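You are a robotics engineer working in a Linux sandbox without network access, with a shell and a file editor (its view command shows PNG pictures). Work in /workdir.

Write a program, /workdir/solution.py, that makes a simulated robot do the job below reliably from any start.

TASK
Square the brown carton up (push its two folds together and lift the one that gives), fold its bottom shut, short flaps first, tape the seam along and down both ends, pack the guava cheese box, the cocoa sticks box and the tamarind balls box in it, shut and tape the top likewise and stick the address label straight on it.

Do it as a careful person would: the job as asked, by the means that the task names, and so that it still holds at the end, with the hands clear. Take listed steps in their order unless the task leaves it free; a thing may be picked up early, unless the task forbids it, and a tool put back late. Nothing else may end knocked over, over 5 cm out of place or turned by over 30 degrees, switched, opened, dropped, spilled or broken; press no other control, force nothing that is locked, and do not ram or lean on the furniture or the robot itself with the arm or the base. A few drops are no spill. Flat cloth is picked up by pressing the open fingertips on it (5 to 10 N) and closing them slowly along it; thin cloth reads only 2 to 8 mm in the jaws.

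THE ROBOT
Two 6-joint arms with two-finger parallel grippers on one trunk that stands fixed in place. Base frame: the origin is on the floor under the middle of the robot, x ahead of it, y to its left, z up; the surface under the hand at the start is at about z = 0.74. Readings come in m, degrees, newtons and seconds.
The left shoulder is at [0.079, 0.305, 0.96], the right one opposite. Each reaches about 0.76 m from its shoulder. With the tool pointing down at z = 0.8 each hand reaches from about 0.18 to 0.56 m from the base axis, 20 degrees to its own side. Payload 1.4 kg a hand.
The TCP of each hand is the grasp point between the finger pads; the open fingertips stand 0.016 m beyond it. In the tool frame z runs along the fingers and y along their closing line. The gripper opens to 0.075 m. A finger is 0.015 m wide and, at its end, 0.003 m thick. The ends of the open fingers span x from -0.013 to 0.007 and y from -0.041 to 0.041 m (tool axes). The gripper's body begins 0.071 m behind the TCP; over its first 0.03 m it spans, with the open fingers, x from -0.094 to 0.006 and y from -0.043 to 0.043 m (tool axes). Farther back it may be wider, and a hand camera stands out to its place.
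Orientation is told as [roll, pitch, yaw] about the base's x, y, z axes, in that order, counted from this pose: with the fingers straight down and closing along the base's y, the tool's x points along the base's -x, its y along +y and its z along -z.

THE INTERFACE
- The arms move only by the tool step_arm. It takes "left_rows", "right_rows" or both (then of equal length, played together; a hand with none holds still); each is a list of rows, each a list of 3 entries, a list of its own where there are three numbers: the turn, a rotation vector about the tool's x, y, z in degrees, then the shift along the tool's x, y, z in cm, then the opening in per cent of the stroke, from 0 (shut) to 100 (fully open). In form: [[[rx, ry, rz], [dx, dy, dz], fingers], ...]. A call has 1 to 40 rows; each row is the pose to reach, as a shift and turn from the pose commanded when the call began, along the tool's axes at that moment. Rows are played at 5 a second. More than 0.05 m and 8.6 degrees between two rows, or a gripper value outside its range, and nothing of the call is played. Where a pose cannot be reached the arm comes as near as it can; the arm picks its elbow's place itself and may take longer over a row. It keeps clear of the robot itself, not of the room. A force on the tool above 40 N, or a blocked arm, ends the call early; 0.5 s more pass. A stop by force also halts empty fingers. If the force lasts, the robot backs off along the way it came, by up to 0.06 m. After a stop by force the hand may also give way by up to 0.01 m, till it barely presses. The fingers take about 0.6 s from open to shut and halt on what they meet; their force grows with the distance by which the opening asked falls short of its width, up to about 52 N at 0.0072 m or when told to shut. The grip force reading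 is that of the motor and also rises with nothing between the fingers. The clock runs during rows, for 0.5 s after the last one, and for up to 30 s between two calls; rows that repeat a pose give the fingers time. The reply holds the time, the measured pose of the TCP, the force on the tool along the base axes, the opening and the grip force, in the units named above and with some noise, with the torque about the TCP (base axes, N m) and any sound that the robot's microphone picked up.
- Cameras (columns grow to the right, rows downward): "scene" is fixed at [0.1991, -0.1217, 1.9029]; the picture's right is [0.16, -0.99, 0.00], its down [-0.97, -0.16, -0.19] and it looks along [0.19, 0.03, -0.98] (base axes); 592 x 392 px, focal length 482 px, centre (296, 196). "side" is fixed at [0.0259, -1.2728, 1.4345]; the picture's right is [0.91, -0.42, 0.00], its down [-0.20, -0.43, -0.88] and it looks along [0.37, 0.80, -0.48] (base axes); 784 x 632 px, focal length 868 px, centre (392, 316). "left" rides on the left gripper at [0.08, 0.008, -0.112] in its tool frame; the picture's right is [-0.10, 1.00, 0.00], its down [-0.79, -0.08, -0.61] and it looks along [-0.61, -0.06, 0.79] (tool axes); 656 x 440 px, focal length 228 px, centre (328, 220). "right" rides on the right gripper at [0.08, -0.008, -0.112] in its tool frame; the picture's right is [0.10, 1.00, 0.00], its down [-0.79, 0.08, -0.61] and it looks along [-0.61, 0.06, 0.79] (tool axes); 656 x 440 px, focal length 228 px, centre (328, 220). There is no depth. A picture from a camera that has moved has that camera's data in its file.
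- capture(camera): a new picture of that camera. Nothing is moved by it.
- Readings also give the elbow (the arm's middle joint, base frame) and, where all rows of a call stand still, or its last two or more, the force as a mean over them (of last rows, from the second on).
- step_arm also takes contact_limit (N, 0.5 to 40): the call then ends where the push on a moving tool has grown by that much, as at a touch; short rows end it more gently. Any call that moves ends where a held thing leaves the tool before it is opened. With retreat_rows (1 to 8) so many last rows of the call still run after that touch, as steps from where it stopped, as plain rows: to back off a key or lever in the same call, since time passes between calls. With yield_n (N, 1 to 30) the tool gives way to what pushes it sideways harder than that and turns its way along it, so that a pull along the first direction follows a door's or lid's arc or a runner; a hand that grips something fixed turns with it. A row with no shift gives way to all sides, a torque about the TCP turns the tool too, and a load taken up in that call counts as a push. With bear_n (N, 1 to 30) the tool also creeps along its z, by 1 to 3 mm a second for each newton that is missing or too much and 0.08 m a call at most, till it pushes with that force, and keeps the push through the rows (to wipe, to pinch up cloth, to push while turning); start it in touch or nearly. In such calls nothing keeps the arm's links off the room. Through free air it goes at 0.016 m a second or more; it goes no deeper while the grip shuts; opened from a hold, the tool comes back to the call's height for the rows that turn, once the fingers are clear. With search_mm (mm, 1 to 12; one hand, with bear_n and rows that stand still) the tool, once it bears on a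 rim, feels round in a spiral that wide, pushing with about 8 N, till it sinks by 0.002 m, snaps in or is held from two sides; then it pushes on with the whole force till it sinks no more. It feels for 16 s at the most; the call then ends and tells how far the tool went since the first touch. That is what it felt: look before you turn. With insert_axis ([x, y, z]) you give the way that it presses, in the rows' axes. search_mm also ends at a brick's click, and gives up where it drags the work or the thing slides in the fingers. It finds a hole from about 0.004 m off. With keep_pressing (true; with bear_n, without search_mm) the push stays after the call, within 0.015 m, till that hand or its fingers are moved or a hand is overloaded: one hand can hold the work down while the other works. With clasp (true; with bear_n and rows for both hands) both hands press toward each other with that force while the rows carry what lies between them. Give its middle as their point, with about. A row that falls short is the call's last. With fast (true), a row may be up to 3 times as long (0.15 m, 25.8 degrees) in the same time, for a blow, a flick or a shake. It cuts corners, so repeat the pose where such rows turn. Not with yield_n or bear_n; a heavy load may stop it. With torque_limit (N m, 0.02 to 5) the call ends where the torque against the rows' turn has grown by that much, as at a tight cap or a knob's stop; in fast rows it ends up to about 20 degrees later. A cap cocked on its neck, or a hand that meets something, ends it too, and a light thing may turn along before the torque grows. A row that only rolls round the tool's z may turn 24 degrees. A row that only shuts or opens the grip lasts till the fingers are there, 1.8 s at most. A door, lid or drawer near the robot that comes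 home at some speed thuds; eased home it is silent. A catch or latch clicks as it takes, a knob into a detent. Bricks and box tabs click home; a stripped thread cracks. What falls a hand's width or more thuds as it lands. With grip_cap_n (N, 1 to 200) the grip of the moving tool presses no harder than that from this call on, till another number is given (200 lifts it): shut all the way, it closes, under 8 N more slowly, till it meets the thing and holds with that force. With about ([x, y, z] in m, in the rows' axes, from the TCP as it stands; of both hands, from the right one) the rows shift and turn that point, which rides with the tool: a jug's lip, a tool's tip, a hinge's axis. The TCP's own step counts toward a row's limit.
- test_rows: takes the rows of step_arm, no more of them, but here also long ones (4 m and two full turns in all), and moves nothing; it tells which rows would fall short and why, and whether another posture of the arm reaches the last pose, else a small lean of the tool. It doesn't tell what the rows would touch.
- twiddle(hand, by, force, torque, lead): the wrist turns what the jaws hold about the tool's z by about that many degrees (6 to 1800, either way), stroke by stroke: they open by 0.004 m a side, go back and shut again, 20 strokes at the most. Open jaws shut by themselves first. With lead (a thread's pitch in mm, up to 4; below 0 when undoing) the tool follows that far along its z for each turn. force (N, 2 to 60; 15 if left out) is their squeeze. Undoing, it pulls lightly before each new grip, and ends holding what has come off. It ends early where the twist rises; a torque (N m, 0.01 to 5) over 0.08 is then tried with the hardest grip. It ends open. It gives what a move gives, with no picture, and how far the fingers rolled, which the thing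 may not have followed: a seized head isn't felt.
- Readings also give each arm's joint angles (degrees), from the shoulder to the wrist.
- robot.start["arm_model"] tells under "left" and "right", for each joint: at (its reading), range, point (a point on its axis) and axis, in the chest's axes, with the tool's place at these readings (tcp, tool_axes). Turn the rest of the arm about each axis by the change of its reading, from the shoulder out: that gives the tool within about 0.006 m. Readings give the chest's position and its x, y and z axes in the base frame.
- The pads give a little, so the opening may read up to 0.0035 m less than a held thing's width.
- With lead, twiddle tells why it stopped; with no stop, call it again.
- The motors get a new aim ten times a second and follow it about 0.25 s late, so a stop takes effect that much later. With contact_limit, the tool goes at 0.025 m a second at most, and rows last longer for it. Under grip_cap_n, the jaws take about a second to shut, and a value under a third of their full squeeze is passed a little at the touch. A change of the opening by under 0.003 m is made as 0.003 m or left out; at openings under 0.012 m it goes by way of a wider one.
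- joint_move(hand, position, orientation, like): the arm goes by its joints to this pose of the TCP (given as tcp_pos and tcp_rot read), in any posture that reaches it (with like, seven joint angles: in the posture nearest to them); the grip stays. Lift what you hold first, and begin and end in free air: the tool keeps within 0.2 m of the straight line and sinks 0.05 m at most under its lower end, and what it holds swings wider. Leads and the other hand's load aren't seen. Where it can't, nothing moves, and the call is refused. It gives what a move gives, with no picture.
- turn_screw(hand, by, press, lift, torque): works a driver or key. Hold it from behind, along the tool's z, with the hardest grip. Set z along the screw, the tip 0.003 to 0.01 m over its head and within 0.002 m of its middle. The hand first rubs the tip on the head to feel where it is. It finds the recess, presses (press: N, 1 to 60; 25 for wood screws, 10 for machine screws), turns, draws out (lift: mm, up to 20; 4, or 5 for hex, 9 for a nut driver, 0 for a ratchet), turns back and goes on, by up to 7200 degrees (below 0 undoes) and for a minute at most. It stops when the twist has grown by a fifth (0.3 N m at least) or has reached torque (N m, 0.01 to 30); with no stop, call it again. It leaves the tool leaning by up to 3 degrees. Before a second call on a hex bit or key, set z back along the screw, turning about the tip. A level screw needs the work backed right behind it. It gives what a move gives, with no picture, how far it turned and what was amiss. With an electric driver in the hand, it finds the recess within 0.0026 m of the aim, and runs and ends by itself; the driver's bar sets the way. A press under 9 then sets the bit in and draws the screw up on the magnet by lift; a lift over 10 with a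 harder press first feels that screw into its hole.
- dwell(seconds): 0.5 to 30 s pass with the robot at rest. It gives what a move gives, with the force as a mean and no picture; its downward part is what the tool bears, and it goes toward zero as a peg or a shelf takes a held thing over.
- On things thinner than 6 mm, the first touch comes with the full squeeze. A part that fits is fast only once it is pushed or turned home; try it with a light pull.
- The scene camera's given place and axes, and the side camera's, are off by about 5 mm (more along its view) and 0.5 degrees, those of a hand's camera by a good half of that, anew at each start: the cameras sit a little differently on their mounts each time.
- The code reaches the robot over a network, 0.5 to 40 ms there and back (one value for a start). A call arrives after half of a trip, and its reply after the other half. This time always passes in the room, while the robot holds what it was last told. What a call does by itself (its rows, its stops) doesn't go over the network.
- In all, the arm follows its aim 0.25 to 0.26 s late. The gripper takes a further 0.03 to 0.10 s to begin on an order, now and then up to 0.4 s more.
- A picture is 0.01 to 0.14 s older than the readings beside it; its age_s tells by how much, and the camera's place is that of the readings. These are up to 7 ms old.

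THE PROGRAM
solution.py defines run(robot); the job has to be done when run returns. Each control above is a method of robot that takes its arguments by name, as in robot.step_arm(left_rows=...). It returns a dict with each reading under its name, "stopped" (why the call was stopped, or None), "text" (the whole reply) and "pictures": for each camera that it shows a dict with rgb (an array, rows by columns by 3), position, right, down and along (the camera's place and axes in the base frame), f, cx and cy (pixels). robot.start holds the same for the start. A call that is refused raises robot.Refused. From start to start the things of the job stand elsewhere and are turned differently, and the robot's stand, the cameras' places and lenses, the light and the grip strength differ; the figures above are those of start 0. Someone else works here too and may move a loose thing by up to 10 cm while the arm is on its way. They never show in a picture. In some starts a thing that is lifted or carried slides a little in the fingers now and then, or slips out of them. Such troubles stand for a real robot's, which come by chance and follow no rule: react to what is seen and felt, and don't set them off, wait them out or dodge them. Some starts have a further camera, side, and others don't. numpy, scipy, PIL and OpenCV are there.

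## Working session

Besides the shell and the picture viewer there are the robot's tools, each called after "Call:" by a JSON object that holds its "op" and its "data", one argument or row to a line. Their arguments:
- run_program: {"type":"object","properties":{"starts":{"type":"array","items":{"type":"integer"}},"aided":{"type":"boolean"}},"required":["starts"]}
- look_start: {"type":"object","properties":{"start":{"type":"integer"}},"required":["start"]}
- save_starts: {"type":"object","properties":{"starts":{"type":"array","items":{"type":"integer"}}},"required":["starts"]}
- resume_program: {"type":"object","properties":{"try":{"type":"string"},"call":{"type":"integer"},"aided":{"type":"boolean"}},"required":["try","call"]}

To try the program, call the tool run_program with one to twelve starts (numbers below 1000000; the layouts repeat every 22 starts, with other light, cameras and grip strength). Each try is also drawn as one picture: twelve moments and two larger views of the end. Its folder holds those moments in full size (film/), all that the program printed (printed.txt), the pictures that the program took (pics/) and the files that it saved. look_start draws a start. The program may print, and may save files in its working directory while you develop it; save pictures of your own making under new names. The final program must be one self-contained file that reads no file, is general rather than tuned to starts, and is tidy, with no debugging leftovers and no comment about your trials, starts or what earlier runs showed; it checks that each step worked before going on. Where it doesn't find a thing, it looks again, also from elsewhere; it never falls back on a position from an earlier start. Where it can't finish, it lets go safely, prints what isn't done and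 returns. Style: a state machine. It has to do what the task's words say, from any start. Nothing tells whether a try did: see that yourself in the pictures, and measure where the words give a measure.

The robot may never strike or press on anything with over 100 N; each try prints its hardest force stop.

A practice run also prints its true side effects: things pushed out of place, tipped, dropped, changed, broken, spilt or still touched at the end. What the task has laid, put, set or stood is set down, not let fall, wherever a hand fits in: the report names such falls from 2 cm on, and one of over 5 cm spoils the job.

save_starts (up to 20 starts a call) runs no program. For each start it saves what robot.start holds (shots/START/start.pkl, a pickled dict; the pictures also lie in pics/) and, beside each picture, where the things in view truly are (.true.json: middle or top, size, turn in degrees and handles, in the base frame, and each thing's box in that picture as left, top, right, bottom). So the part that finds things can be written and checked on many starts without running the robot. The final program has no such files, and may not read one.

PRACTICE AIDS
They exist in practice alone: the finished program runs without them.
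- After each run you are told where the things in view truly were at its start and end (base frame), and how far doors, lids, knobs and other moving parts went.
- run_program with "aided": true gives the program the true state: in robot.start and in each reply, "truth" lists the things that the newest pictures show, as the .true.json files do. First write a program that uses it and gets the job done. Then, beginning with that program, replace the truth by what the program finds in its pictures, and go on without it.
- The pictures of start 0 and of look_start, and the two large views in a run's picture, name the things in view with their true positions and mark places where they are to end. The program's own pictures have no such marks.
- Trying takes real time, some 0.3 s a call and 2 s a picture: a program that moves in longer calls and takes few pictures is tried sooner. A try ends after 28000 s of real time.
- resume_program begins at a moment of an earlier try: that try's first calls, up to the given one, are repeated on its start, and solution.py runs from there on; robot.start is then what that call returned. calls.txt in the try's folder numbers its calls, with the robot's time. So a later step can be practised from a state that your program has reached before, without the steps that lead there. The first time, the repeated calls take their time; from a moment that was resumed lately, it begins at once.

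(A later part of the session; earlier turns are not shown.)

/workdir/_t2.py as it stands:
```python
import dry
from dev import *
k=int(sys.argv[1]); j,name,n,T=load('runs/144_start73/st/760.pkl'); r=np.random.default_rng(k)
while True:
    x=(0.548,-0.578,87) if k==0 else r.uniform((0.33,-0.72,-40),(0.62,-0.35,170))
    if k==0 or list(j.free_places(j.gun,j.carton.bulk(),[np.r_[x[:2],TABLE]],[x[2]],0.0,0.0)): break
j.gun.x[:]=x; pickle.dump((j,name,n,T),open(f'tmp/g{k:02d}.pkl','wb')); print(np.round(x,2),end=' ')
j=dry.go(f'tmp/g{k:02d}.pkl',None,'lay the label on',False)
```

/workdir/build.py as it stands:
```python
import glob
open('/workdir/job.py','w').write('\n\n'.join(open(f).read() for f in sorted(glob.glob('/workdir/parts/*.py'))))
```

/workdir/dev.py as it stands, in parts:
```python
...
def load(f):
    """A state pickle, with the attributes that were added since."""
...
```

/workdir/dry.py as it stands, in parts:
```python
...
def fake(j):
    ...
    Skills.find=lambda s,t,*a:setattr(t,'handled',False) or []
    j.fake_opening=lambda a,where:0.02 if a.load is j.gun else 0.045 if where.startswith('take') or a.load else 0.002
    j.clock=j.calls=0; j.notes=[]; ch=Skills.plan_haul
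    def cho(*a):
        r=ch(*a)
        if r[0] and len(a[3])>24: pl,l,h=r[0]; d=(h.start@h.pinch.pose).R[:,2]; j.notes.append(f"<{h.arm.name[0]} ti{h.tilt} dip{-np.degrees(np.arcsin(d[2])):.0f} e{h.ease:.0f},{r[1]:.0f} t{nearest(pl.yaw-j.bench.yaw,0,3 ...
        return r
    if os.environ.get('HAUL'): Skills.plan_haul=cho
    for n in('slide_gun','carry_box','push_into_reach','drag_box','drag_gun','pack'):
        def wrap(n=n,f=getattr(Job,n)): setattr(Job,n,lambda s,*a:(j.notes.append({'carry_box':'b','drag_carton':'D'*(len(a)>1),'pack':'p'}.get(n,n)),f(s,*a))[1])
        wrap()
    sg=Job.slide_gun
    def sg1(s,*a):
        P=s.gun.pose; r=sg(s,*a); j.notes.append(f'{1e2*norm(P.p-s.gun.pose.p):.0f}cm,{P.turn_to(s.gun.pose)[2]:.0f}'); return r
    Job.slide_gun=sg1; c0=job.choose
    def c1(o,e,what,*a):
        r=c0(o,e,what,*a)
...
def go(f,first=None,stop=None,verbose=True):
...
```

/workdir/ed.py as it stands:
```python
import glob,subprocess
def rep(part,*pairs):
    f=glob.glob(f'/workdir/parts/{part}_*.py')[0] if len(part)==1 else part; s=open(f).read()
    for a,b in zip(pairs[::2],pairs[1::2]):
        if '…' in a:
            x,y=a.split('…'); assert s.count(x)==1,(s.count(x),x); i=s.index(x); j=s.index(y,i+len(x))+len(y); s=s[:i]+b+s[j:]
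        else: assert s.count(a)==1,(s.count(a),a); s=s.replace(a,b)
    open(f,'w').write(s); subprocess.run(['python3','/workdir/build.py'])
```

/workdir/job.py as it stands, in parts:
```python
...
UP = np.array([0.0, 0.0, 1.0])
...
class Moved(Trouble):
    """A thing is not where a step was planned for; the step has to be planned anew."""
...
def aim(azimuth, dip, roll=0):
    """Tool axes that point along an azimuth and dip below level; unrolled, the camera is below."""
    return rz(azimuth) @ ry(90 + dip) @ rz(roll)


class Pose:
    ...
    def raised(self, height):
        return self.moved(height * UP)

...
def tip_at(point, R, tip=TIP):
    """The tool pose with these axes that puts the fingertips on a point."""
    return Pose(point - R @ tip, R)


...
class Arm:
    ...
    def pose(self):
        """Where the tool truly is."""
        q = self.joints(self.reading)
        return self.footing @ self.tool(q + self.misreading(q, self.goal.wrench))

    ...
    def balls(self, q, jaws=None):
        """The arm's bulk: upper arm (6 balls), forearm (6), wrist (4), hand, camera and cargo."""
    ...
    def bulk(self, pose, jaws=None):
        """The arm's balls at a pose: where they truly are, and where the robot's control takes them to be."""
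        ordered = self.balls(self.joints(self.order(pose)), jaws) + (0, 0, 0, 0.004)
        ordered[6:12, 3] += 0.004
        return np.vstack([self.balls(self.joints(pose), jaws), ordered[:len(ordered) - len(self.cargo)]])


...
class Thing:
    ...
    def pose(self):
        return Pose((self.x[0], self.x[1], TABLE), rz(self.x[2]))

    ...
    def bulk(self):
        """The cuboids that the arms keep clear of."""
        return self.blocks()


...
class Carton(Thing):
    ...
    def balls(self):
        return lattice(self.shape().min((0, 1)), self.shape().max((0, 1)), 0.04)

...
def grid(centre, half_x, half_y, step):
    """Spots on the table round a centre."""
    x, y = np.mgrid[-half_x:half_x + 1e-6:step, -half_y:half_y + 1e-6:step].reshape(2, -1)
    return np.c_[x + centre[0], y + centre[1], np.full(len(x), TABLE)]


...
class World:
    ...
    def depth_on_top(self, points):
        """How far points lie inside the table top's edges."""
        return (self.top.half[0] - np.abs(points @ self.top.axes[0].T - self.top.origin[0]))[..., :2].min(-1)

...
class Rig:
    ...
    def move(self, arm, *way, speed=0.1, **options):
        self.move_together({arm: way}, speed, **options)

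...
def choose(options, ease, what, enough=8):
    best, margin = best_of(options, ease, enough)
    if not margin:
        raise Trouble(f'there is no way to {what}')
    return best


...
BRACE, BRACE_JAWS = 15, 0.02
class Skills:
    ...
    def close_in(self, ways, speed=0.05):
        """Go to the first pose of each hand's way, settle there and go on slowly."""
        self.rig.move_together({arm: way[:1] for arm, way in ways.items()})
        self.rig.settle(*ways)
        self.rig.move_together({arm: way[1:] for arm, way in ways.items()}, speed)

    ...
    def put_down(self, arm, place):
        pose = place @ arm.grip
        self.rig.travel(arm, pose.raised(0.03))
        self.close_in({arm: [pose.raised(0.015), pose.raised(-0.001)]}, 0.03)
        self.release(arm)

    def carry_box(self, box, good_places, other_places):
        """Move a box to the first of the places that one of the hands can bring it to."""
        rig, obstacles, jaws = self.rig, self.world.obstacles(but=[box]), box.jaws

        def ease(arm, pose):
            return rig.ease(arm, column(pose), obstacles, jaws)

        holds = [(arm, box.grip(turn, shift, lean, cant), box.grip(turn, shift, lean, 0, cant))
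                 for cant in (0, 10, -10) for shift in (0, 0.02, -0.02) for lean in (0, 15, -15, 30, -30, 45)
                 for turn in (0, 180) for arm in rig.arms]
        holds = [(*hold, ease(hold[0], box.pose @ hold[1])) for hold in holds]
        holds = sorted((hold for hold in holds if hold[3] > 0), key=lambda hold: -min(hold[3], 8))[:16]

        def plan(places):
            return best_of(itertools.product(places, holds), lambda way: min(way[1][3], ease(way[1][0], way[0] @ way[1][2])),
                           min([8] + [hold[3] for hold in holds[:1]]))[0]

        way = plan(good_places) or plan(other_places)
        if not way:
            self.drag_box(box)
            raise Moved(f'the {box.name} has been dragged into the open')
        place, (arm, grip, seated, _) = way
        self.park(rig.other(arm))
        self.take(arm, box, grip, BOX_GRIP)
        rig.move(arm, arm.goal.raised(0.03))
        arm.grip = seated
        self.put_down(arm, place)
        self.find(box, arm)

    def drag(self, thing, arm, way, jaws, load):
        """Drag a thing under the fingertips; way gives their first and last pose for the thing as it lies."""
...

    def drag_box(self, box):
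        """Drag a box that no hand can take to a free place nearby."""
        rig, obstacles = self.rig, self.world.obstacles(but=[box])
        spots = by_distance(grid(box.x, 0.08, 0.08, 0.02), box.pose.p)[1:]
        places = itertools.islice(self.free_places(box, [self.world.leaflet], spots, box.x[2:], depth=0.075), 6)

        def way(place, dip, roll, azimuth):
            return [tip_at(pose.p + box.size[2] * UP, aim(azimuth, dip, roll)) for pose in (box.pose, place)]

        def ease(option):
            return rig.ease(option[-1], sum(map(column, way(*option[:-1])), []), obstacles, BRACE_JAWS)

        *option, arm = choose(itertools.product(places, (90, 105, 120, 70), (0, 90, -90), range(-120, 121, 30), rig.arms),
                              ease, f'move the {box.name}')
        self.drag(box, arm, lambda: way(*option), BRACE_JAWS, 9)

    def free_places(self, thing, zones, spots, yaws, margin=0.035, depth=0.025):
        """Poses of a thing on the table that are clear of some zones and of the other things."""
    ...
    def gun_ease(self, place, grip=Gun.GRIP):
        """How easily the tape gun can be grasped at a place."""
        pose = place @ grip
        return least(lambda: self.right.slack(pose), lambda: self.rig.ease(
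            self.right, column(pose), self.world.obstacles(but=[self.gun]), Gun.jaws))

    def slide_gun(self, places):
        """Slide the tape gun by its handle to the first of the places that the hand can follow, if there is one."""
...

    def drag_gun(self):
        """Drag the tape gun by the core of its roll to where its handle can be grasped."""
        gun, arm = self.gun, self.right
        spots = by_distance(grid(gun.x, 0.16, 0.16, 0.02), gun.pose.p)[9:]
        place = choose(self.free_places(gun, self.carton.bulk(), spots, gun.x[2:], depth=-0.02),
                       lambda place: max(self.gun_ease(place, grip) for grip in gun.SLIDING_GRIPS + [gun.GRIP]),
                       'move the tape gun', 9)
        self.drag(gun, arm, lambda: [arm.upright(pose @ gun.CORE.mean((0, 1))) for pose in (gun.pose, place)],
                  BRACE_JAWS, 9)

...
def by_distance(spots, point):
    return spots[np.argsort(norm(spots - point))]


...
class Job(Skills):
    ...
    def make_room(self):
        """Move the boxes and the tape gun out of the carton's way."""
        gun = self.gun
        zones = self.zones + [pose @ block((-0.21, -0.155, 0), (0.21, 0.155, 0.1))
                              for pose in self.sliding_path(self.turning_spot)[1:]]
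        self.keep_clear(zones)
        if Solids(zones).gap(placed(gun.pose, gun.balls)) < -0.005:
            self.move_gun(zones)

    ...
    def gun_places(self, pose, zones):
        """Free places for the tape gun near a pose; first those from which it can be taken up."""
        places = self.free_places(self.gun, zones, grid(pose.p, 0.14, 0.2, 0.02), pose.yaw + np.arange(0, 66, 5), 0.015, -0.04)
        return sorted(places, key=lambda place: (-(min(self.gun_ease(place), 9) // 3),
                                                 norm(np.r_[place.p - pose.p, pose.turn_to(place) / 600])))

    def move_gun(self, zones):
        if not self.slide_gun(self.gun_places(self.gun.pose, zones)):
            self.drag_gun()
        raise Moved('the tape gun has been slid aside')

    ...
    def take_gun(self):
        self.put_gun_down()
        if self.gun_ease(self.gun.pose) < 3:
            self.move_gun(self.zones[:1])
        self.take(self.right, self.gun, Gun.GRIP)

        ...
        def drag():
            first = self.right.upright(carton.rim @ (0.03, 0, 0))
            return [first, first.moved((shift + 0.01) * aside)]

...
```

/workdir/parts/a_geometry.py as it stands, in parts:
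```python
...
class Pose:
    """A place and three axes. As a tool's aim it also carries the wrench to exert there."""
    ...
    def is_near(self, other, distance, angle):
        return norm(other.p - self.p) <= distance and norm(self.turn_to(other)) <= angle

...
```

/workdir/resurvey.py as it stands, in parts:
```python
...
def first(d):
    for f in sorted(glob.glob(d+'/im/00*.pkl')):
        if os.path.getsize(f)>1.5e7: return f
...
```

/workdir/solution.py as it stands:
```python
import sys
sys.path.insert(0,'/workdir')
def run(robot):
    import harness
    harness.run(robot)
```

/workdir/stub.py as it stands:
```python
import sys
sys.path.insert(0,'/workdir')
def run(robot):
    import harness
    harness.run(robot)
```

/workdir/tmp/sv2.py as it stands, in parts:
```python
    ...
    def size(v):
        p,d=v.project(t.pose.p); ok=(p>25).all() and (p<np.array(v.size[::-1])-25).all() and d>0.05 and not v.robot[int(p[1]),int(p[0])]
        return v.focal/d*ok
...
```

```bash
cd /workdir; python3 - <<'E'
from ed import rep
rep('g','''    def drag_box(self, box):
…        self.drag(box, arm, lambda: way(*option), BRACE_JAWS, 9)
''','''    def drag_out(self, thing, point, is_good):
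        """Drag a thing that no hand can take, by a point on its top, to a good and free place nearby."""
        rig, obstacles = self.rig, self.world.obstacles(but=[thing])
        spots = by_distance(grid(thing.x, 0.16, 0.16, 0.02), thing.pose.p)[1:]
        places = filter(is_good, self.free_places(thing, [self.world.leaflet], spots, thing.x[2:], depth=-0.02))

        def way(place, dip, roll, azimuth):
            return [tip_at(pose @ point, aim(azimuth, dip, roll)) for pose in (thing.pose, place)]

        def ease(option):
            return rig.ease(option[-1], sum(map(column, way(*option[:-1])), []), obstacles, BRACE_JAWS)

        *option, arm = choose(itertools.product(itertools.islice(places, 6), (90, 105, 120, 70, 55), (0, 90, -90),
                                                range(-120, 121, 30), rig.arms), ease, f'move the {thing.name}')
        self.drag(thing, arm, lambda: way(*option), BRACE_JAWS, 9)
        raise Moved(f'the {thing.name} has been dragged into the open')
''',
'''            self.drag_box(box)
            raise Moved(f'the {box.name} has been dragged into the open')
''','''            self.drag_out(box, box.size[2] * UP,
                          lambda place: self.world.depth_on_top(place @ box.balls[:, :3]).min() > 0.075)
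''',
'''    def drag_gun(self):
…                  BRACE_JAWS, 9)

''','')
rep('h','''        places = self.free_places(self.gun, zones, grid(pose.p, 0.14, 0.2, 0.02), pose.yaw + np.arange(0, 66, 5), 0.015, -0.04)
''','''        places = self.free_places(self.gun, zones, grid(pose.p, 0.14, 0.2, 0.02), pose.yaw + np.arange(0, 66, 5),
                                  margin=0.015, depth=-0.04)
''','''        if not self.slide_gun(self.gun_places(self.gun.pose, zones)):
            self.drag_gun()
''','''        gun = self.gun
        if not self.slide_gun(self.gun_places(gun.pose, zones)):
            self.drag_out(gun, gun.CORE.mean((0, 1)),
                          lambda place: any(self.gun_ease(place, grip) > 8 for grip in gun.SLIDING_GRIPS + [gun.GRIP]))
''')
rep('./dry.py',"'drag_box','drag_gun'","'drag_out'")
E
awk 'length>125' job.py
time (echo 0 1 10 4 | tr ' ' '\n' | OMP_NUM_THREADS=1 OPENBLAS_NUM_THREADS=1 timeout 500 xargs -P2 -I{} sh -c 'python3 _t2.py {} 2>&1 | tail -3 | cut -c1-230'); ./R 144_start73 760 '' 'lay the label on'; cat cfg.json; cmp stub.py solution.py
```

```text
[ 0.61 -0.6  48.9 ] 01 0.43,-0.11,-90 0.40,-0.21,-109 156s slide_gun 0cm,0 drag_out slide_gun 3cm,-20   ('drag:1479', 'r ball43 tape ') -6.1   ('drag:1480', 'r ball43 tape ') -6.1   ('roll:1702', 'r ball11 x0.2') -11.8   ('roll:17
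[  0.61  -0.64 133.97] 10 0.43,-0.11,-90 0.40,-0.21,-109 0s slide_gun 0cm,0 drag_out   TROUBLE tape the top: there is no way to move the tape gun [('tape', 2279), ('take_gun', 2311), ('move_gun', 1889), ('<lambda>', 37), ('drag_ou
[  0.6   -0.53 165.01] 04 0.43,-0.11,-90 0.40,-0.21,-109 0s slide_gun 0cm,0 drag_out   TROUBLE tape the top: there is no way to move the tape gun [('tape', 2279), ('take_gun', 2311), ('move_gun', 1889), ('<lambda>', 37), ('drag_ou
[ 0.55 -0.58 87.  ] 00 0.43,-0.11,-90 0.40,-0.21,-109 156s slide_gun 0cm,0 drag_out slide_gun 0cm,0   ('drag:1479', 'r ball32 tape ') -5.0   ('drag:1480', 'r ball32 tape ') -5.0   ('roll:1702', 'r ball11 x0.2') -11.8   ('roll:1710
/workdir/runs/144_start73/st/760.pkl
{"resume": "/workdir/runs/144_start73/st/760.pkl", "state": "", "stop": "lay the label on", "exp": "", "step": {}, "cams": ["side"]}real	0m12.390s
user	0m20.340s
sys	0m2.910s
```

Call:
{"op": "resume_program", "data": {
  "try": "144_start73",
  "call": 760,
  "aided": true
}}

```text
start 73: the program ran to its end; ended at 1723 s after 478 calls; force stops 0; side effects: none; picture: runs/145_start73/film.png
truly, at the start (base frame, m): brown carton middle [0.358, -0.254, 0.742], turned -71.0 degrees; guava cheese box middle [0.328, 0.146, 0.756], turned 42.0 degrees; brown carton inside top [0.316, -0.268, 0.813], turned -71.0 degrees; cocoa sticks box middle [0.367, -0.074, 0.758], turned -3.0 degrees; tamarind balls box middle [0.31, 0.013, 0.759], turned 91.0 degrees; address label middle [0.493, 0.088, 0.815], turned -68.0 degrees; brown carton left bottom flap middle [0.268, -0.247, 0.748], turned to 0.0 degrees (shut 90.0, open 0.0); brown carton front bottom flap middle [0.276, -0.282, 0.742], turned to 0.0 degrees (shut 90.0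, open 0.0); brown carton left wall middle [0.346, -0.221, 0.748], turned to 2.0 degrees (shut 90.0, open 0.0); brown carton back bottom flap middle [0.321, -0.414, 0.751], turned to 0.0 degrees (shut 90.0, open 0.0); brown carton back wall middle [0.403, -0.386, 0.751], turned to 178.0 degrees (shut 90.0, open 0.0); brown carton left top flap middle [0.424, -0.194, 0.748], turned to 0.0 degrees (shut 90.0, open 0.0); brown carton right bottom flap middle [0.336, -0.446, 0.744], turned to -0.0 degrees (shut 90.0, open 0.0); brown carton front top flap middle [0.44, -0.226, 0.742], turned to 0.0 degrees (shut 90.0, open 0.0); brown carton right wall middle [0.414, -0.42, 0.744], turned to 2.0 degrees (shut 90.0, open 0.0); brown carton back top flap middle [0.485, -0.359, 0.751], turned to 0.0 degrees (shut 90.0, open 0.0)
truly, at the end (base frame, m): brown carton middle [0.349, -0.113, 0.792], turned 95.0 degrees; guava cheese box middle [0.412, -0.164, 0.763], turned 3.0 degrees; brown carton inside top [0.42, -0.107, 0.748], turned 95.0 degrees; cocoa sticks box middle [0.415, -0.107, 0.761], turned 3.0 degrees; tamarind balls box middle [0.391, -0.05, 0.766], turned -172.0 degrees; address label middle [0.493, 0.088, 0.815], turned -68.0 degrees; red tape gun middle [0.458, -0.593, 0.769], turned 41.0 degrees
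truly, parts that move: brown carton left bottom flap turns from 90 (shut) to 0 (open) degrees: 0 at the start, 0 to 95.1 on the way, 89.7 at the end; brown carton front bottom flap turns from 90 (shut) to 0 (open) degrees: 0 at the start, 0 to 90.4 on the way, 90 at the end; brown carton left wall turns from 90 (shut) to 0 (open) degrees: 2 at the start, 2 to 135 on the way, 89.7 at the end; brown carton back bottom flap turns from 90 (shut) to 0 (open) degrees: 0 at the start, -2.3 to 90.3 on the way, 90 at the end; brown carton back wall turns from 90 (shut) to 0 (open) degrees: 178 at the start, 45 to 178 on the way, 90.3 at the end; brown carton left top flap turns from 90 (shut) to 0 (open) degrees: 0 at the start, 0 to 90 on the way, 90 at the end; brown carton right bottom flap turns from 90 (shut) to 0 (open) degrees: -0 at the start, -0 to 96.8 on the way, 89.7 at the end; brown carton front top flap turns from 90 (shut) to 0 (open) degrees: 0 at the start, -9.1 to 90.4 on the way, 90.3 at the end
```

```bash
cd /workdir; cut -c1-170 runs/145_start73/log.txt
```

```text
[760] t=1216 tape the top
  [762] tape   0.84 [ 0.546 -0.582] 86.9 | [ 0.555 -0.571 88.   ]
  [766] tape   0.83 [ 0.547 -0.58 ] 86.7 | [ 0.555 -0.571 88.   ]
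  [776] tape   0.78 [ 0.475 -0.51 ] 98.8 | [  0.481  -0.5   100.   ]
   again: the tape gun has been dragged into the open
[776] t=1237 tape the top
  [779] tape   0.83 [ 0.475 -0.51 ] 99.4 | [  0.481  -0.5   100.   ]
  [786] tape   0.82 [ 0.457 -0.469] 99.6 | [ 0.462 -0.459 99.   ]
   again: the tape gun has been dragged into the open
[786] t=1253 tape the top
  [790] tape   0.90 [ 0.456 -0.47 ] 99.1 | [ 0.462 -0.459 99.   ]
  [804] brown  0.92 [ 0.422 -0.114] -86.8 | mid [ 0.421 -0.106  0.792] yaw 95.0 wall 89.7 botLFRB nan nan 90 nan top 87 47 86 43
  [821] roll [ 0. -0.  0.] 3 of 2 seat -0 -3.6
  [842] roll [ 0. -0. -1.] 9 of 8 seat -0 -3.0
  [868] roll [ 0. -0. -4.] 15 of 14 seat 1 -2.5
  [883] roll [-0.  0. -4.] 18 of 17 seat 1 -2.5
   [888]  heard: snap
[888] t=1379 put the tape gun back
  [896] tape   0.86 [ 0.456 -0.467] 99.1 | [  0.461  -0.457 100.   ]
  [899] tape   0.87 [ 0.457 -0.466] 99.2 | [  0.461  -0.457 100.   ]
   again: the tape gun has been moved back
[913] t=1411 put the tape gun back
  [915] tape   0.78 [ 0.446 -0.602] 40.5 | [ 0.454 -0.594 42.   ]
  [918] tape   0.79 [ 0.446 -0.603] 40.4 | [ 0.454 -0.594 42.   ]
   again: the tape gun has been moved back
[932] t=1428 put the tape gun back
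  [934] tape   0.81 [ 0.453 -0.6  ] 40.9 | [ 0.461 -0.592 42.   ]
  [937] tape   0.77 [ 0.453 -0.599] 40.8 | [ 0.461 -0.592 42.   ]
   again: the tape gun has been moved back
[951] t=1446 put the tape gun back
  [953] tape   0.80 [ 0.467 -0.582] 41.1 | [ 0.474 -0.573 42.   ]
  [956] tape   0.80 [ 0.465 -0.583] 40.9 | [ 0.474 -0.573 42.   ]
   again: the tape gun has been moved back
[970] t=1463 put the tape gun back
  [972] tape   0.76 [ 0.467 -0.601] 40.6 | [ 0.476 -0.591 42.   ]
  [975] tape   0.76 [ 0.467 -0.601] 40.5 | [ 0.476 -0.591 42.   ]
   again: the tape gun has been moved back
[989] t=1484 put the tape gun back
  [991] tape   0.77 [ 0.467 -0.601] 40.6 | [ 0.476 -0.591 42.   ]
  [994] tape   0.79 [ 0.467 -0.601] 40.7 | [ 0.476 -0.591 42.   ]
   again: the tape gun has been moved back
[1008] t=1504 put the tape gun back
  [1010] tape   0.76 [ 0.467 -0.601] 40.3 | [ 0.476 -0.591 42.   ]
  [1013] tape   0.80 [ 0.468 -0.6  ] 40.3 | [ 0.476 -0.591 42.   ]
   again: the tape gun has been moved back
[1027] t=1524 put the tape gun back
  [1029] tape   0.78 [ 0.467 -0.601] 40.4 | [ 0.476 -0.591 42.   ]
  [1032] tape   0.79 [ 0.467 -0.601] 40.3 | [ 0.476 -0.591 42.   ]
   again: the tape gun has been moved back
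[1046] t=1541 put the tape gun back
  [1048] tape   0.78 [ 0.448 -0.599] 40.2 | [ 0.457 -0.591 42.   ]
  [1051] tape   0.80 [ 0.448 -0.6  ] 40.1 | [ 0.457 -0.591 42.   ]
   again: the tape gun has been moved back
[1065] t=1559 put the tape gun back
  [1067] tape   0.77 [ 0.448 -0.601] 39.9 | [ 0.458 -0.592 41.   ]
  [1070] tape   0.77 [ 0.449 -0.601] 39.9 | [ 0.458 -0.592 41.   ]
   again: the tape gun has been moved back
[1084] t=1576 put the tape gun back
  [1086] tape   0.79 [ 0.449 -0.6  ] 40.4 | [ 0.457 -0.592 42.   ]
  [1089] tape   0.78 [ 0.448 -0.601] 40.3 | [ 0.457 -0.592 42.   ]
   again: the tape gun has been moved back
[1103] t=1593 put the tape gun back
  [1105] tape   0.79 [ 0.449 -0.602] 39.8 | [ 0.458 -0.593 41.   ]
  [1108] tape   0.80 [ 0.449 -0.602] 39.7 | [ 0.458 -0.593 41.   ]
   again: the tape gun has been moved back
[1122] t=1611 put the tape gun back
  [1124] tape   0.78 [ 0.468 -0.582] 39.6 | [ 0.477 -0.572 41.   ]
  [1127] tape   0.79 [ 0.468 -0.582] 39.5 | [ 0.477 -0.572 41.   ]
   again: the tape gun has been moved back
[1141] t=1628 put the tape gun back
  [1143] tape   0.78 [ 0.447 -0.601] 40.0 | [ 0.455 -0.593 41.   ]
  [1146] tape   0.81 [ 0.447 -0.602] 39.8 | [ 0.455 -0.593 41.   ]
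   again: the tape gun has been moved back
[1160] t=1646 put the tape gun back
  [1162] tape   0.79 [ 0.468 -0.583] 39.3 | [ 0.477 -0.573 41.   ]
  [1165] tape   0.79 [ 0.469 -0.582] 39.4 | [ 0.477 -0.573 41.   ]
   again: the tape gun has been moved back
[1179] t=1663 put the tape gun back
  [1181] tape   0.78 [ 0.468 -0.582] 40.1 | [ 0.477 -0.573 41.   ]
  [1184] tape   0.79 [ 0.469 -0.581] 40.1 | [ 0.477 -0.573 41.   ]
   again: the tape gun has been moved back
[1198] t=1681 put the tape gun back
  [1200] tape   0.80 [ 0.472 -0.582] 39.9 | [ 0.48  -0.573 41.   ]
  [1203] tape   0.78 [ 0.472 -0.581] 39.8 | [ 0.48  -0.573 41.   ]
   again: the tape gun has been moved back
[1217] t=1699 put the tape gun back
  [1219] tape   0.79 [ 0.449 -0.603] 39.4 | [ 0.458 -0.594 41.   ]
  [1222] tape   0.79 [ 0.449 -0.603] 39.4 | [ 0.458 -0.594 41.   ]
   again: the tape gun has been moved back
Not done: put the tape gun back; lay the label on; press the label down
[1238] t=1723 end, real 717 cpu 78
```

```bash
cd /workdir; python3 - <<'E'
from ed import rep
rep('c','''    SLIDING_GRIPS = [Pose((x, -0.017, 0.028), aim(0, dip)) for x, dip in ((-0.08, 90), (-0.07, 75), (-0.11, 90), (-0.1, 65))]
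''','''    SLIDING_GRIPS = [Pose((x, -0.017, 0.028), aim(0, dip))
                     for x, dip in ((-0.08, 90), (-0.07, 75), (-0.11, 90), (-0.1, 65))] + [GRIP]
''')
rep('h','gun.SLIDING_GRIPS + [gun.GRIP]','gun.SLIDING_GRIPS',
'''            self.take_gun()
            self.rig.move(right''','''            if gun.pose.is_near(home, 0.04, 24):
                return
            self.take_gun()
            self.rig.move(right''',
'except Trouble as trouble:\n                print(f\'While trying','except (Trouble, ValueError, IndexError) as trouble:\n                print(f\'While trying')
E
python3 -c "
import dry
for n in (913,):
    j=dry.go(f'runs/145_start73/st/{n}.pkl',None,'lay the label on',False); print(j.gun.x,j.gun.home)" | cut -c1-200
time SKIP=1 W=120 LAY="00 03 05 08 13 17" ./D 'slide the flat carton into reach'
```

```text
13 0.43,-0.11,-90 0.40,-0.21,-109 79s slide_gun 0cm,0 slide_gun 0cm,0 slide_gun 0cm,0 slide_gun 0cm,0 slide_gun 0cm,0 slide_gun 0cm,0   TROUBLE put the tape gun back: endless []
[ 0.448 -0.601 41.076] [ 0.488 -0.621 41.076]
00 0.43,-0.11,-90 0.39,-0.24,-109 82s b b b slide_gun 11cm,0   lay out the work: cpu 86 sim 0
03 0.43,-0.11,-90 0.43,-0.11,-93 53s b b slide_gun 9cm,30
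05 0.43,-0.11,-90 0.43,-0.15,-105 49s b b
08 0.43,-0.11,-90 0.43,-0.11,-93 16s slide_gun 17cm,20
13 0.43,-0.11,-90 0.43,-0.13,-97 58s b b slide_gun 6cm,0
17 0.43,-0.11,-90 0.43,-0.11,-93 0s
real	1m31.077s
user	2m4.570s
sys	0m0.195s
```

```bash
cd /workdir; python3 - <<'E'
from ed import rep
rep('g','''        first, last = way()
        self.close_in({arm: [first.raised(0.015), first]}, 0.03)
''','''        (first, last), thing.handled = way(), True
        self.close_in({arm: [first.raised(0.015), first]}, 0.03)
''')
rep('h','''            if gun.pose.is_near(home, 0.04, 24):
                return
''','''            nearby = self.gun_places(home, self.carton.bulk())[0]
            if gun.pose.is_near(nearby, 0.04, 20):
                print('The tape gun lies as near its place as the hand can bring it.')
                return
''','self.put_down(right, self.gun_places(home, self.carton.bulk())[0])','self.put_down(right, nearby)')
E
python3 - <<'E' | cut -c1-200
import dry
from dev import *
j,*r=load('runs/145_start73/st/913.pkl'); j.gun.home[:]=(0.458,-0.616,28.85); pickle.dump((j,*r),open('tmp/g99.pkl','wb'))
j=dry.go('tmp/g99.pkl',None,'lay the label on',False); print(j.gun.x,j.gun.home)
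E
python3 -m pyflakes job.py 2>&1 | head -5; awk 'length>125' job.py; cp job.py solution.py; cp job.py tmp/job_146.py
```

```text
99 0.43,-0.11,-90 0.40,-0.21,-109 11s slide_gun 2cm,-12
[ 0.458 -0.616 28.85 ] [ 0.458 -0.616 28.85 ]
python3.13: No module named pyflakes
```

Call:
{"op": "run_program", "data": {
  "starts": [100,101,102,103,104,105,106,107,108,109,110,111]
}}

```text
start 100: the program ran to its end; ended at 1400 s after 904 calls; force stops 0; side effects: none; picture: runs/146_start100/film.png
truly, at the start (base frame, m): brown carton middle [0.428, -0.217, 0.742], turned 172.0 degrees; guava cheese box middle [0.274, 0.069, 0.756], turned 112.0 degrees; brown carton inside top [0.434, -0.173, 0.813], turned 172.0 degrees; cocoa sticks box middle [0.53, 0.043, 0.758], turned -110.0 degrees; tamarind balls box middle [0.401, 0.091, 0.759], turned -72.0 degrees; address label middle [0.47, 0.216, 0.815], turned -74.0 degrees; brown carton back bottom flap middle [0.302, -0.112, 0.751], turned to 0.0 degrees (shut 90.0, open 0.0); brown carton back wall middle [0.289, -0.197, 0.751], turned to 178.0 degrees (shut 90.0, open 0.0); brown carton back top flap middle [0.277, -0.283, 0.751], turned to 0.0 degrees (shut 90.0, open 0.0); brown carton right top flap middle [0.243, -0.274, 0.744], turned to -0.0 degrees (shut 90.0, open 0.0); brown carton front bottom flap middle [0.44, -0.132, 0.742], turned to 0.0 degrees (shut 90.0, open 0.0); brown carton left bottom flap middle [0.474, -0.14, 0.748], turned to 0.0 degrees (shut 90.0, open 0.0); brown carton left wall middle [0.463, -0.222, 0.748], turned to 2.0 degrees (shut 90.0, open 0.0); brown carton front top flap middle [0.416, -0.303, 0.742], turned to 0.0 degrees (shut 90.0, open 0.0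); brown carton left top flap middle [0.451, -0.304, 0.748], turned to 0.0 degrees (shut 90.0, open 0.0); label feeder middle [0.506, 0.227, 0.777], turned -74.0 degrees
truly, at the end (base frame, m): brown carton middle [0.357, -0.113, 0.792], turned 90.0 degrees; guava cheese box middle [0.416, -0.17, 0.763], turned -1.0 degrees; brown carton inside top [0.429, -0.113, 0.748], turned 90.0 degrees; cocoa sticks box middle [0.429, -0.113, 0.761], turned 180.0 degrees; tamarind balls box middle [0.409, -0.056, 0.766], turned 3.0 degrees; address label middle [0.392, -0.109, 0.845], turned -177.0 degrees; red tape gun middle [0.409, -0.519, 0.769], turned -6.0 degrees
truly, parts that move: brown carton back bottom flap turns from 90 (shut) to 0 (open) degrees: 0 at the start, -1.2 to 90.3 on the way, 90 at the end; brown carton back wall turns from 90 (shut) to 0 (open) degrees: 178 at the start, 45 to 178 on the way, 90.8 at the end; brown carton back top flap turns from 90 (shut) to 0 (open) degrees: 0 at the start, -2.7 to 90.3 on the way, 90.2 at the end; brown carton right top flap turns from 90 (shut) to 0 (open) degrees: -0 at the start, -0 to 91.1 on the way, 90 at the end; brown carton front bottom flap turns from 90 (shut) to 0 (open) degrees: 0 at the start, 0 to 90.4 on the way, 90 at the end; brown carton left bottom flap turns from 90 (shut) to 0 (open) degrees: 0 at the start, 0 to 95 on the way, 89.7 at the end; brown carton left wall turns from 90 (shut) to 0 (open) degrees: 2 at the start, 2 to 135 on the way, 89.2 at the end; brown carton front top flap turns from 90 (shut) to 0 (open) degrees: 0 at the start, -9.4 to 90.4 on the way, 90.3 at the end
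While trying to pack the first box: the right hand has lost what it held.
Done.

start 101: the program ran to its end; ended at 1277 s after 796 calls; force stops 0; side effects: none; picture: runs/146_start101/film.png
truly, at the start (base frame, m): brown carton middle [0.295, -0.157, 0.742], turned -86.0 degrees; guava cheese box middle [0.229, 0.1, 0.756], turned -96.0 degrees; brown carton inside top [0.25, -0.16, 0.813], turned -86.0 degrees; cocoa sticks box middle [0.52, 0.011, 0.758], turned 7.0 degrees; tamarind balls box middle [0.325, 0.048, 0.759], turned -153.0 degrees; address label middle [0.329, 0.195, 0.815], turned -65.0 degrees; brown carton back top flap middle [0.391, -0.29, 0.751], turned to 0.0 degrees (shut 90.0, open 0.0); brown carton back wall middle [0.305, -0.296, 0.751], turned to 178.0 degrees (shut 90.0, open 0.0); brown carton front top flap middle [0.381, -0.151, 0.742], turned to 0.0 degrees (shut 90.0, open 0.0); brown carton left top flap middle [0.375, -0.116, 0.748], turned to 0.0 degrees (shut 90.0, open 0.0); brown carton left wall middle [0.292, -0.121, 0.748], turned to 2.0 degrees (shut 90.0, open 0.0); brown carton back bottom flap middle [0.218, -0.302, 0.751], turned to 0.0 degrees (shut 90.0, open 0.0); label feeder middle [0.363, 0.211, 0.777], turned -65.0 degrees; brown carton front bottom flap middle [0.209, -0.163, 0.742], turned to 0.0 degrees (shut 90.0, open 0.0); brown carton left bottom flap middle [0.21, -0.127, 0.748], turned to 0.0 degrees (shut 90.0, open 0.0); red tape gun middle [0.389, -0.54, 0.769], turned 15.0 degrees
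truly, at the end (base frame, m): brown carton middle [0.346, -0.113, 0.792], turned 91.0 degrees; guava cheese box middle [0.394, -0.172, 0.791], turned -180.0 degrees; brown carton inside top [0.418, -0.112, 0.748], turned 91.0 degrees; cocoa sticks box middle [0.42, -0.107, 0.761], turned 2.0 degrees; tamarind balls box middle [0.399, -0.057, 0.766], turned 3.0 degrees; address label middle [0.384, -0.107, 0.845], turned -178.0 degrees; red tape gun middle [0.385, -0.543, 0.769], turned 13.0 degrees
truly, parts that move: brown carton back top flap turns from 90 (shut) to 0 (open) degrees: 0 at the start, -2 to 90.3 on the way, 90.3 at the end; brown carton back wall turns from 90 (shut) to 0 (open) degrees: 178 at the start, 45 to 178 on the way, 90.3 at the end; brown carton front top flap turns from 90 (shut) to 0 (open) degrees: 0 at the start, -3 to 90.4 on the way, 90.3 at the end; brown carton left top flap turns from 90 (shut) to 0 (open) degrees: 0 at the start, 0 to 90 on the way, 89.9 at the end; brown carton left wall turns from 90 (shut) to 0 (open) degrees: 2 at the start, 2 to 135 on the way, 89.7 at the end; brown carton back bottom flap turns from 90 (shut) to 0 (open) degrees: 0 at the start, -3.4 to 90.3 on the way, 90 at the end; brown carton front bottom flap turns from 90 (shut) to 0 (open) degrees: 0 at the start, -1.9 to 90.4 on the way, 90 at the end; brown carton left bottom flap turns from 90 (shut) to 0 (open) degrees: 0 at the start, 0 to 93.6 on the way, 89.7 at the end
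While trying to pack the third box: the left hand has lost what it held.
Done.

start 102: the program ran to its end; ended at 1826 s after 1246 calls; force stops 0; side effects: none; picture: runs/146_start102/film.png
truly, at the start (base frame, m): brown carton middle [0.297, -0.304, 0.742], turned 4.0 degrees; guava cheese box middle [0.352, 0.073, 0.756], turned 157.0 degrees; brown carton inside top [0.3, -0.349, 0.813], turned 4.0 degrees; cocoa sticks box middle [0.397, -0.093, 0.758], turned 106.0 degrees; tamarind balls box middle [0.266, -0.063, 0.759], turned -131.0 degrees; address label middle [0.539, -0.002, 0.815], turned -53.0 degrees; brown carton left wall middle [0.262, -0.307, 0.748], turned to 2.0 degrees (shut 90.0, open 0.0); brown carton left top flap middle [0.256, -0.224, 0.748], turned to 0.0 degrees (shut 90.0, open 0.0); brown carton front top flap middle [0.291, -0.218, 0.742], turned to 0.0 degrees (shut 90.0, open 0.0); brown carton left bottom flap middle [0.267, -0.389, 0.748], turned to 0.0 degrees (shut 90.0, open 0.0); brown carton front bottom flap middle [0.303, -0.39, 0.742], turned to 0.0 degrees (shut 90.0, open 0.0); brown carton back wall middle [0.436, -0.295, 0.751], turned to 178.0 degrees (shut 90.0, open 0.0); brown carton back top flap middle [0.43, -0.209, 0.751], turned to 0.0 degrees (shut 90.0, open 0.0); brown carton back bottom flap middle [0.442, -0.381, 0.751], turned to 0.0 degrees (shut 90.0, open 0.0); brown carton right top flap middle [0.466, -0.21, 0.744], turned to -0.0 degrees (shut 90.0, open 0.0); brown carton right bottom flap middle [0.477, -0.375, 0.744], turned to -0.0 degrees (shut 90.0, open 0.0)
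truly, at the end (base frame, m): brown carton middle [0.342, -0.18, 0.792], turned 90.0 degrees; guava cheese box middle [0.397, -0.238, 0.763], turned 178.0 degrees; brown carton inside top [0.414, -0.18, 0.748], turned 90.0 degrees; cocoa sticks box middle [0.405, -0.18, 0.761], turned -179.0 degrees; tamarind balls box middle [0.396, -0.123, 0.766], turned 1.0 degrees; address label middle [0.539, -0.002, 0.815], turned -53.0 degrees; red tape gun middle [0.432, -0.666, 0.769], turned 20.0 degrees; brown carton left top flap middle [0.413, -0.251, 0.839], turned to 90.0 degrees (shut 90.0, open 0.0)
truly, parts that move: brown carton left wall turns from 90 (shut) to 0 (open) degrees: 2 at the start, 2 to 135 on the way, 89.5 at the end; brown carton left top flap turns from 90 (shut) to 0 (open) degrees: 0 at the start, 0 to 100 on the way, 90 at the end; brown carton front top flap turns from 90 (shut) to 0 (open) degrees: 0 at the start, -4.1 to 90.4 on the way, 90.3 at the end; brown carton left bottom flap turns from 90 (shut) to 0 (open) degrees: 0 at the start, 0 to 95.3 on the way, 89.7 at the end; brown carton front bottom flap turns from 90 (shut) to 0 (open) degrees: 0 at the start, 0 to 90.4 on the way, 90 at the end; brown carton back wall turns from 90 (shut) to 0 (open) degrees: 178 at the start, 45 to 178 on the way, 90.5 at the end; brown carton back top flap turns from 90 (shut) to 0 (open) degrees: 0 at the start, -1.9 to 90.3 on the way, 90.3 at the end; brown carton back bottom flap turns from 90 (shut) to 0 (open) degrees: 0 at the start, -1.5 to 90.3 on the way, 90 at the end
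While trying to make room: the left hand has lost what it held.
While trying to tape the top: left hand out of reach, approached as far as the arm can: row 1 (row 1: the arm would meet the other arm; short by 0.023 m and 5.0 degrees).
While trying to tape the top: left hand out of reach, approached as far as the arm can: row 1 (row 1: the arm would meet the other arm; short by 0.022 m and 4.0 degrees).
While trying to tape the top: left hand out of reach, approached as far as the arm can: row 1 (row 1: the arm would meet the other arm; short by 0.019 m and 4.0 degrees).
While trying to tape the top: left hand out of reach, approached as far as the arm can: row 7 (row 7: the arm would meet the other arm; short by 0.008 m and 1.0 degrees).
While trying to tape the top: left hand out of reach, approached as far as the arm can: row 1 (row 1: the arm would meet the other arm; short by 0.018 m and 4.0 degrees).
While trying to tape the top: left hand out of reach, approached as far as the arm can: row 2 (row 2: the arm would meet the other arm; short by 0.009 m and 0.0 degrees).
Not done: tape the top; put the tape gun back; lay the label on; press the label down

start 103: the program ran to its end; ended at 1278 s after 816 calls; force stops 0; side effects: none; picture: runs/146_start103/film.png
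truly, at the start (base frame, m): brown carton middle [0.535, -0.21, 0.742], turned -90.0 degrees; guava cheese box middle [0.435, 0.009, 0.756], turned -19.0 degrees; brown carton inside top [0.49, -0.21, 0.813], turned -90.0 degrees; cocoa sticks box middle [0.593, -0.045, 0.758], turned 45.0 degrees; tamarind balls box middle [0.376, 0.107, 0.759], turned -47.0 degrees; address label middle [0.593, 0.09, 0.815], turned -90.0 degrees; brown carton front bottom flap middle [0.449, -0.21, 0.742], turned to 0.0 degrees (shut 90.0, open 0.0); brown carton left bottom flap middle [0.452, -0.175, 0.748], turned to 0.0 degrees (shut 90.0, open 0.0); brown carton back bottom flap middle [0.449, -0.35, 0.751], turned to 0.0 degrees (shut 90.0, open 0.0); brown carton right bottom flap middle [0.452, -0.385, 0.744], turned to -0.0 degrees (shut 90.0, open 0.0); brown carton left wall middle [0.535, -0.175, 0.748], turned to 2.0 degrees (shut 90.0, open 0.0); brown carton back wall middle [0.535, -0.35, 0.751], turned to 178.0 degrees (shut 90.0, open 0.0); brown carton right wall middle [0.535, -0.385, 0.744], turned to 2.0 degrees (shut 90.0, open 0.0); brown carton left top flap middle [0.617, -0.175, 0.748], turned to 0.0 degrees (shut 90.0, open 0.0); brown carton front top flap middle [0.621, -0.21, 0.742], turned to 0.0 degrees (shut 90.0, open 0.0); brown carton back top flap middle [0.621, -0.35, 0.751], turned to 0.0 degrees (shut 90.0, open 0.0)
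truly, at the end (base frame, m): brown carton middle [0.364, -0.114, 0.792], turned 91.0 degrees; guava cheese box middle [0.422, -0.057, 0.763], turned 3.0 degrees; brown carton inside top [0.435, -0.114, 0.748], turned 91.0 degrees; cocoa sticks box middle [0.43, -0.106, 0.761], turned 0.0 degrees; tamarind balls box middle [0.414, -0.167, 0.766], turned -2.0 degrees; address label middle [0.399, -0.107, 0.845], turned -178.0 degrees; red tape gun middle [0.552, -0.596, 0.769], turned 9.0 degrees
truly, parts that move: brown carton front bottom flap turns from 90 (shut) to 0 (open) degrees: 0 at the start, 0 to 90.4 on the way, 90 at the end; brown carton left bottom flap turns from 90 (shut) to 0 (open) degrees: 0 at the start, 0 to 93.5 on the way, 89.7 at the end; brown carton back bottom flap turns from 90 (shut) to 0 (open) degrees: 0 at the start, -2.4 to 90.3 on the way, 90 at the end; brown carton right bottom flap turns from 90 (shut) to 0 (open) degrees: -0 at the start, -0 to 99.1 on the way, 89.7 at the end; brown carton left wall turns from 90 (shut) to 0 (open) degrees: 2 at the start, 2 to 135 on the way, 89.4 at the end; brown carton back wall turns from 90 (shut) to 0 (open) degrees: 178 at the start, 45 to 178 on the way, 90.6 at the end; brown carton right wall turns from 90 (shut) to 0 (open) degrees: 2 at the start, 2 to 135 on the way, 89.4 at the end; brown carton left top flap turns from 90 (shut) to 0 (open) degrees: 0 at the start, 0 to 94.1 on the way, 90 at the end
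Done.

start 104: the program ran to its end; ended at 1369 s after 915 calls; force stops 0; side effects: none; picture: runs/146_start104/film.png
truly, at the start (base frame, m): guava cheese box middle [0.27, 0.143, 0.756], turned 119.0 degrees; brown carton inside top [0.491, -0.139, 0.813], turned -172.0 degrees; cocoa sticks box middle [0.549, 0.016, 0.758], turned 34.0 degrees; tamarind balls box middle [0.315, -0.01, 0.759], turned -165.0 degrees; address label middle [0.493, 0.14, 0.815], turned -90.0 degrees; brown carton back bottom flap middle [0.347, -0.118, 0.751], turned to 0.0 degrees (shut 90.0, open 0.0); brown carton back wall middle [0.359, -0.203, 0.751], turned to 178.0 degrees (shut 90.0, open 0.0); brown carton right top flap middle [0.336, -0.29, 0.744], turned to -0.0 degrees (shut 90.0, open 0.0); brown carton back top flap middle [0.371, -0.289, 0.751], turned to 0.0 degrees (shut 90.0, open 0.0); brown carton front bottom flap middle [0.485, -0.098, 0.742], turned to 0.0 degrees (shut 90.0, open 0.0); brown carton left bottom flap middle [0.52, -0.097, 0.748], turned to 0.0 degrees (shut 90.0, open 0.0); brown carton left wall middle [0.532, -0.179, 0.748], turned to 2.0 degrees (shut 90.0, open 0.0); brown carton front top flap middle [0.509, -0.269, 0.742], turned to 0.0 degrees (shut 90.0, open 0.0); brown carton left top flap middle [0.544, -0.26, 0.748], turned to 0.0 degrees (shut 90.0, open 0.0); label feeder middle [0.531, 0.14, 0.777], turned -90.0 degrees
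truly, at the end (base frame, m): brown carton middle [0.351, -0.109, 0.792], turned 92.0 degrees; guava cheese box middle [0.411, -0.163, 0.763], turned -180.0 degrees; brown carton inside top [0.422, -0.106, 0.748], turned 92.0 degrees; cocoa sticks box middle [0.419, -0.048, 0.765], turned 5.0 degrees; tamarind balls box middle [0.399, -0.108, 0.768], turned 1.0 degrees; address label middle [0.387, -0.104, 0.845], turned -177.0 degrees; red tape gun middle [0.454, -0.542, 0.769], turned 10.0 degrees
truly, parts that move: brown carton back bottom flap turns from 90 (shut) to 0 (open) degrees: 0 at the start, -2.7 to 90.3 on the way, 90 at the end; brown carton back wall turns from 90 (shut) to 0 (open) degrees: 178 at the start, 45 to 178 on the way, 90.2 at the end; brown carton right top flap turns from 90 (shut) to 0 (open) degrees: -0 at the start, -0 to 94.7 on the way, 90 at the end; brown carton back top flap turns from 90 (shut) to 0 (open) degrees: 0 at the start, -2 to 90.3 on the way, 90.2 at the end; brown carton front bottom flap turns from 90 (shut) to 0 (open) degrees: 0 at the start, 0 to 90.4 on the way, 90 at the end; brown carton left bottom flap turns from 90 (shut) to 0 (open) degrees: 0 at the start, 0 to 93.5 on the way, 89.7 at the end; brown carton left wall turns from 90 (shut) to 0 (open) degrees: 2 at the start, 2 to 135 on the way, 89.8 at the end; brown carton front top flap turns from 90 (shut) to 0 (open) degrees: 0 at the start, -3.3 to 90.3 on the way, 90.3 at the end
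While trying to pack the first box: the right hand has lost what it held.
Done.

start 105: the program ran to its end; ended at 1275 s after 825 calls; force stops 0; side effects: parcel label is still touched; picture: runs/146_start105/film.png
truly, at the start (base frame, m): guava cheese box middle [0.254, 0.234, 0.756], turned -88.0 degrees; brown carton inside top [0.349, -0.131, 0.813], turned -64.0 degrees; cocoa sticks box middle [0.453, 0.109, 0.758], turned -4.0 degrees; tamarind balls box middle [0.217, 0.085, 0.759], turned 129.0 degrees; address label middle [0.396, 0.215, 0.815], turned -75.0 degrees; brown carton left bottom flap middle [0.3, -0.116, 0.748], turned to 0.0 degrees (shut 90.0, open 0.0); brown carton front bottom flap middle [0.311, -0.149, 0.742], turned to 0.0 degrees (shut 90.0, open 0.0); brown carton left wall middle [0.374, -0.08, 0.748], turned to 2.0 degrees (shut 90.0, open 0.0); brown carton left top flap middle [0.448, -0.044, 0.748], turned to 0.0 degrees (shut 90.0, open 0.0); brown carton back bottom flap middle [0.372, -0.275, 0.751], turned to 0.0 degrees (shut 90.0, open 0.0); brown carton front top flap middle [0.467, -0.074, 0.742], turned to 0.0 degrees (shut 90.0, open 0.0); brown carton back wall middle [0.45, -0.237, 0.751], turned to 178.0 degrees (shut 90.0, open 0.0); brown carton right bottom flap middle [0.391, -0.305, 0.744], turned to -0.0 degrees (shut 90.0, open 0.0); brown carton right wall middle [0.465, -0.269, 0.744], turned to 2.0 degrees (shut 90.0, open 0.0); brown carton back top flap middle [0.528, -0.2, 0.751], turned to 0.0 degrees (shut 90.0, open 0.0); brown carton right top flap middle [0.539, -0.233, 0.744], turned to -0.0 degrees (shut 90.0, open 0.0)
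truly, at the end (base frame, m): brown carton middle [0.344, -0.104, 0.792], turned 92.0 degrees; guava cheese box middle [0.404, -0.098, 0.759], turned 1.0 degrees; brown carton inside top [0.416, -0.102, 0.748], turned 92.0 degrees; cocoa sticks box middle [0.415, -0.044, 0.765], turned 4.0 degrees; tamarind balls box middle [0.394, -0.158, 0.766], turned 179.0 degrees; address label middle [0.446, 0.539, 1.14], turned 36.0 degrees; red tape gun middle [0.319, -0.505, 0.769], turned 16.0 degrees
truly, parts that move: brown carton left bottom flap turns from 90 (shut) to 0 (open) degrees: 0 at the start, 0 to 94.9 on the way, 89.7 at the end; brown carton front bottom flap turns from 90 (shut) to 0 (open) degrees: 0 at the start, 0 to 90.4 on the way, 90 at the end; brown carton left wall turns from 90 (shut) to 0 (open) degrees: 2 at the start, 2 to 135 on the way, 89.5 at the end; brown carton left top flap turns from 90 (shut) to 0 (open) degrees: 0 at the start, 0 to 94.1 on the way, 90 at the end; brown carton back bottom flap turns from 90 (shut) to 0 (open) degrees: 0 at the start, -2.4 to 90.3 on the way, 90 at the end; brown carton front top flap turns from 90 (shut) to 0 (open) degrees: 0 at the start, -3.5 to 90.3 on the way, 90.3 at the end; brown carton back wall turns from 90 (shut) to 0 (open) degrees: 178 at the start, 45 to 178 on the way, 90.5 at the end; brown carton right bottom flap turns from 90 (shut) to 0 (open) degrees: -0 at the start, -0 to 100.4 on the way, 89.7 at the end
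While trying to lay the label on: the label is not in the hand.
While trying to lay the label on: the label is not on its feeder.
While trying to lay the label on: the label is not on its feeder.
While trying to lay the label on: the label is not on its feeder.
While trying to lay the label on: the label is not on its feeder.
While trying to lay the label on: the label is not on its feeder.
Not done: lay the label on; press the label down

start 106: the program ran to its end; ended at 1232 s after 805 calls; force stops 0; side effects: none; picture: runs/146_start106/film.png
truly, at the start (base frame, m): guava cheese box middle [0.383, 0.095, 0.756], turned -31.0 degrees; brown carton inside top [0.336, -0.277, 0.813], turned -47.0 degrees; cocoa sticks box middle [0.463, -0.086, 0.758], turned 2.0 degrees; tamarind balls box middle [0.324, -0.023, 0.759], turned 56.0 degrees; address label middle [0.601, -0.003, 0.815], turned -91.0 degrees; brown carton left bottom flap middle [0.284, -0.277, 0.748], turned to 0.0 degrees (shut 90.0, open 0.0); brown carton front bottom flap middle [0.305, -0.306, 0.742], turned to 0.0 degrees (shut 90.0, open 0.0); brown carton left wall middle [0.344, -0.221, 0.748], turned to 2.0 degrees (shut 90.0, open 0.0); brown carton back bottom flap middle [0.401, -0.408, 0.751], turned to 0.0 degrees (shut 90.0, open 0.0); brown carton back wall middle [0.464, -0.349, 0.751], turned to 178.0 degrees (shut 90.0, open 0.0); brown carton right bottom flap middle [0.428, -0.431, 0.744], turned to -0.0 degrees (shut 90.0, open 0.0); brown carton left top flap middle [0.404, -0.165, 0.748], turned to 0.0 degrees (shut 90.0, open 0.0); brown carton front top flap middle [0.431, -0.188, 0.742], turned to 0.0 degrees (shut 90.0, open 0.0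); brown carton back top flap middle [0.527, -0.29, 0.751], turned to 0.0 degrees (shut 90.0, open 0.0); red tape gun middle [0.508, -0.601, 0.769], turned 8.0 degrees
truly, at the end (base frame, m): brown carton middle [0.359, -0.116, 0.792], turned 90.0 degrees; guava cheese box middle [0.42, -0.171, 0.763], turned -2.0 degrees; brown carton inside top [0.43, -0.116, 0.748], turned 90.0 degrees; cocoa sticks box middle [0.426, -0.112, 0.761], turned 0.0 degrees; tamarind balls box middle [0.411, -0.061, 0.766], turned -178.0 degrees; address label middle [0.394, -0.108, 0.845], turned -177.0 degrees; red tape gun middle [0.506, -0.602, 0.769], turned 7.0 degrees
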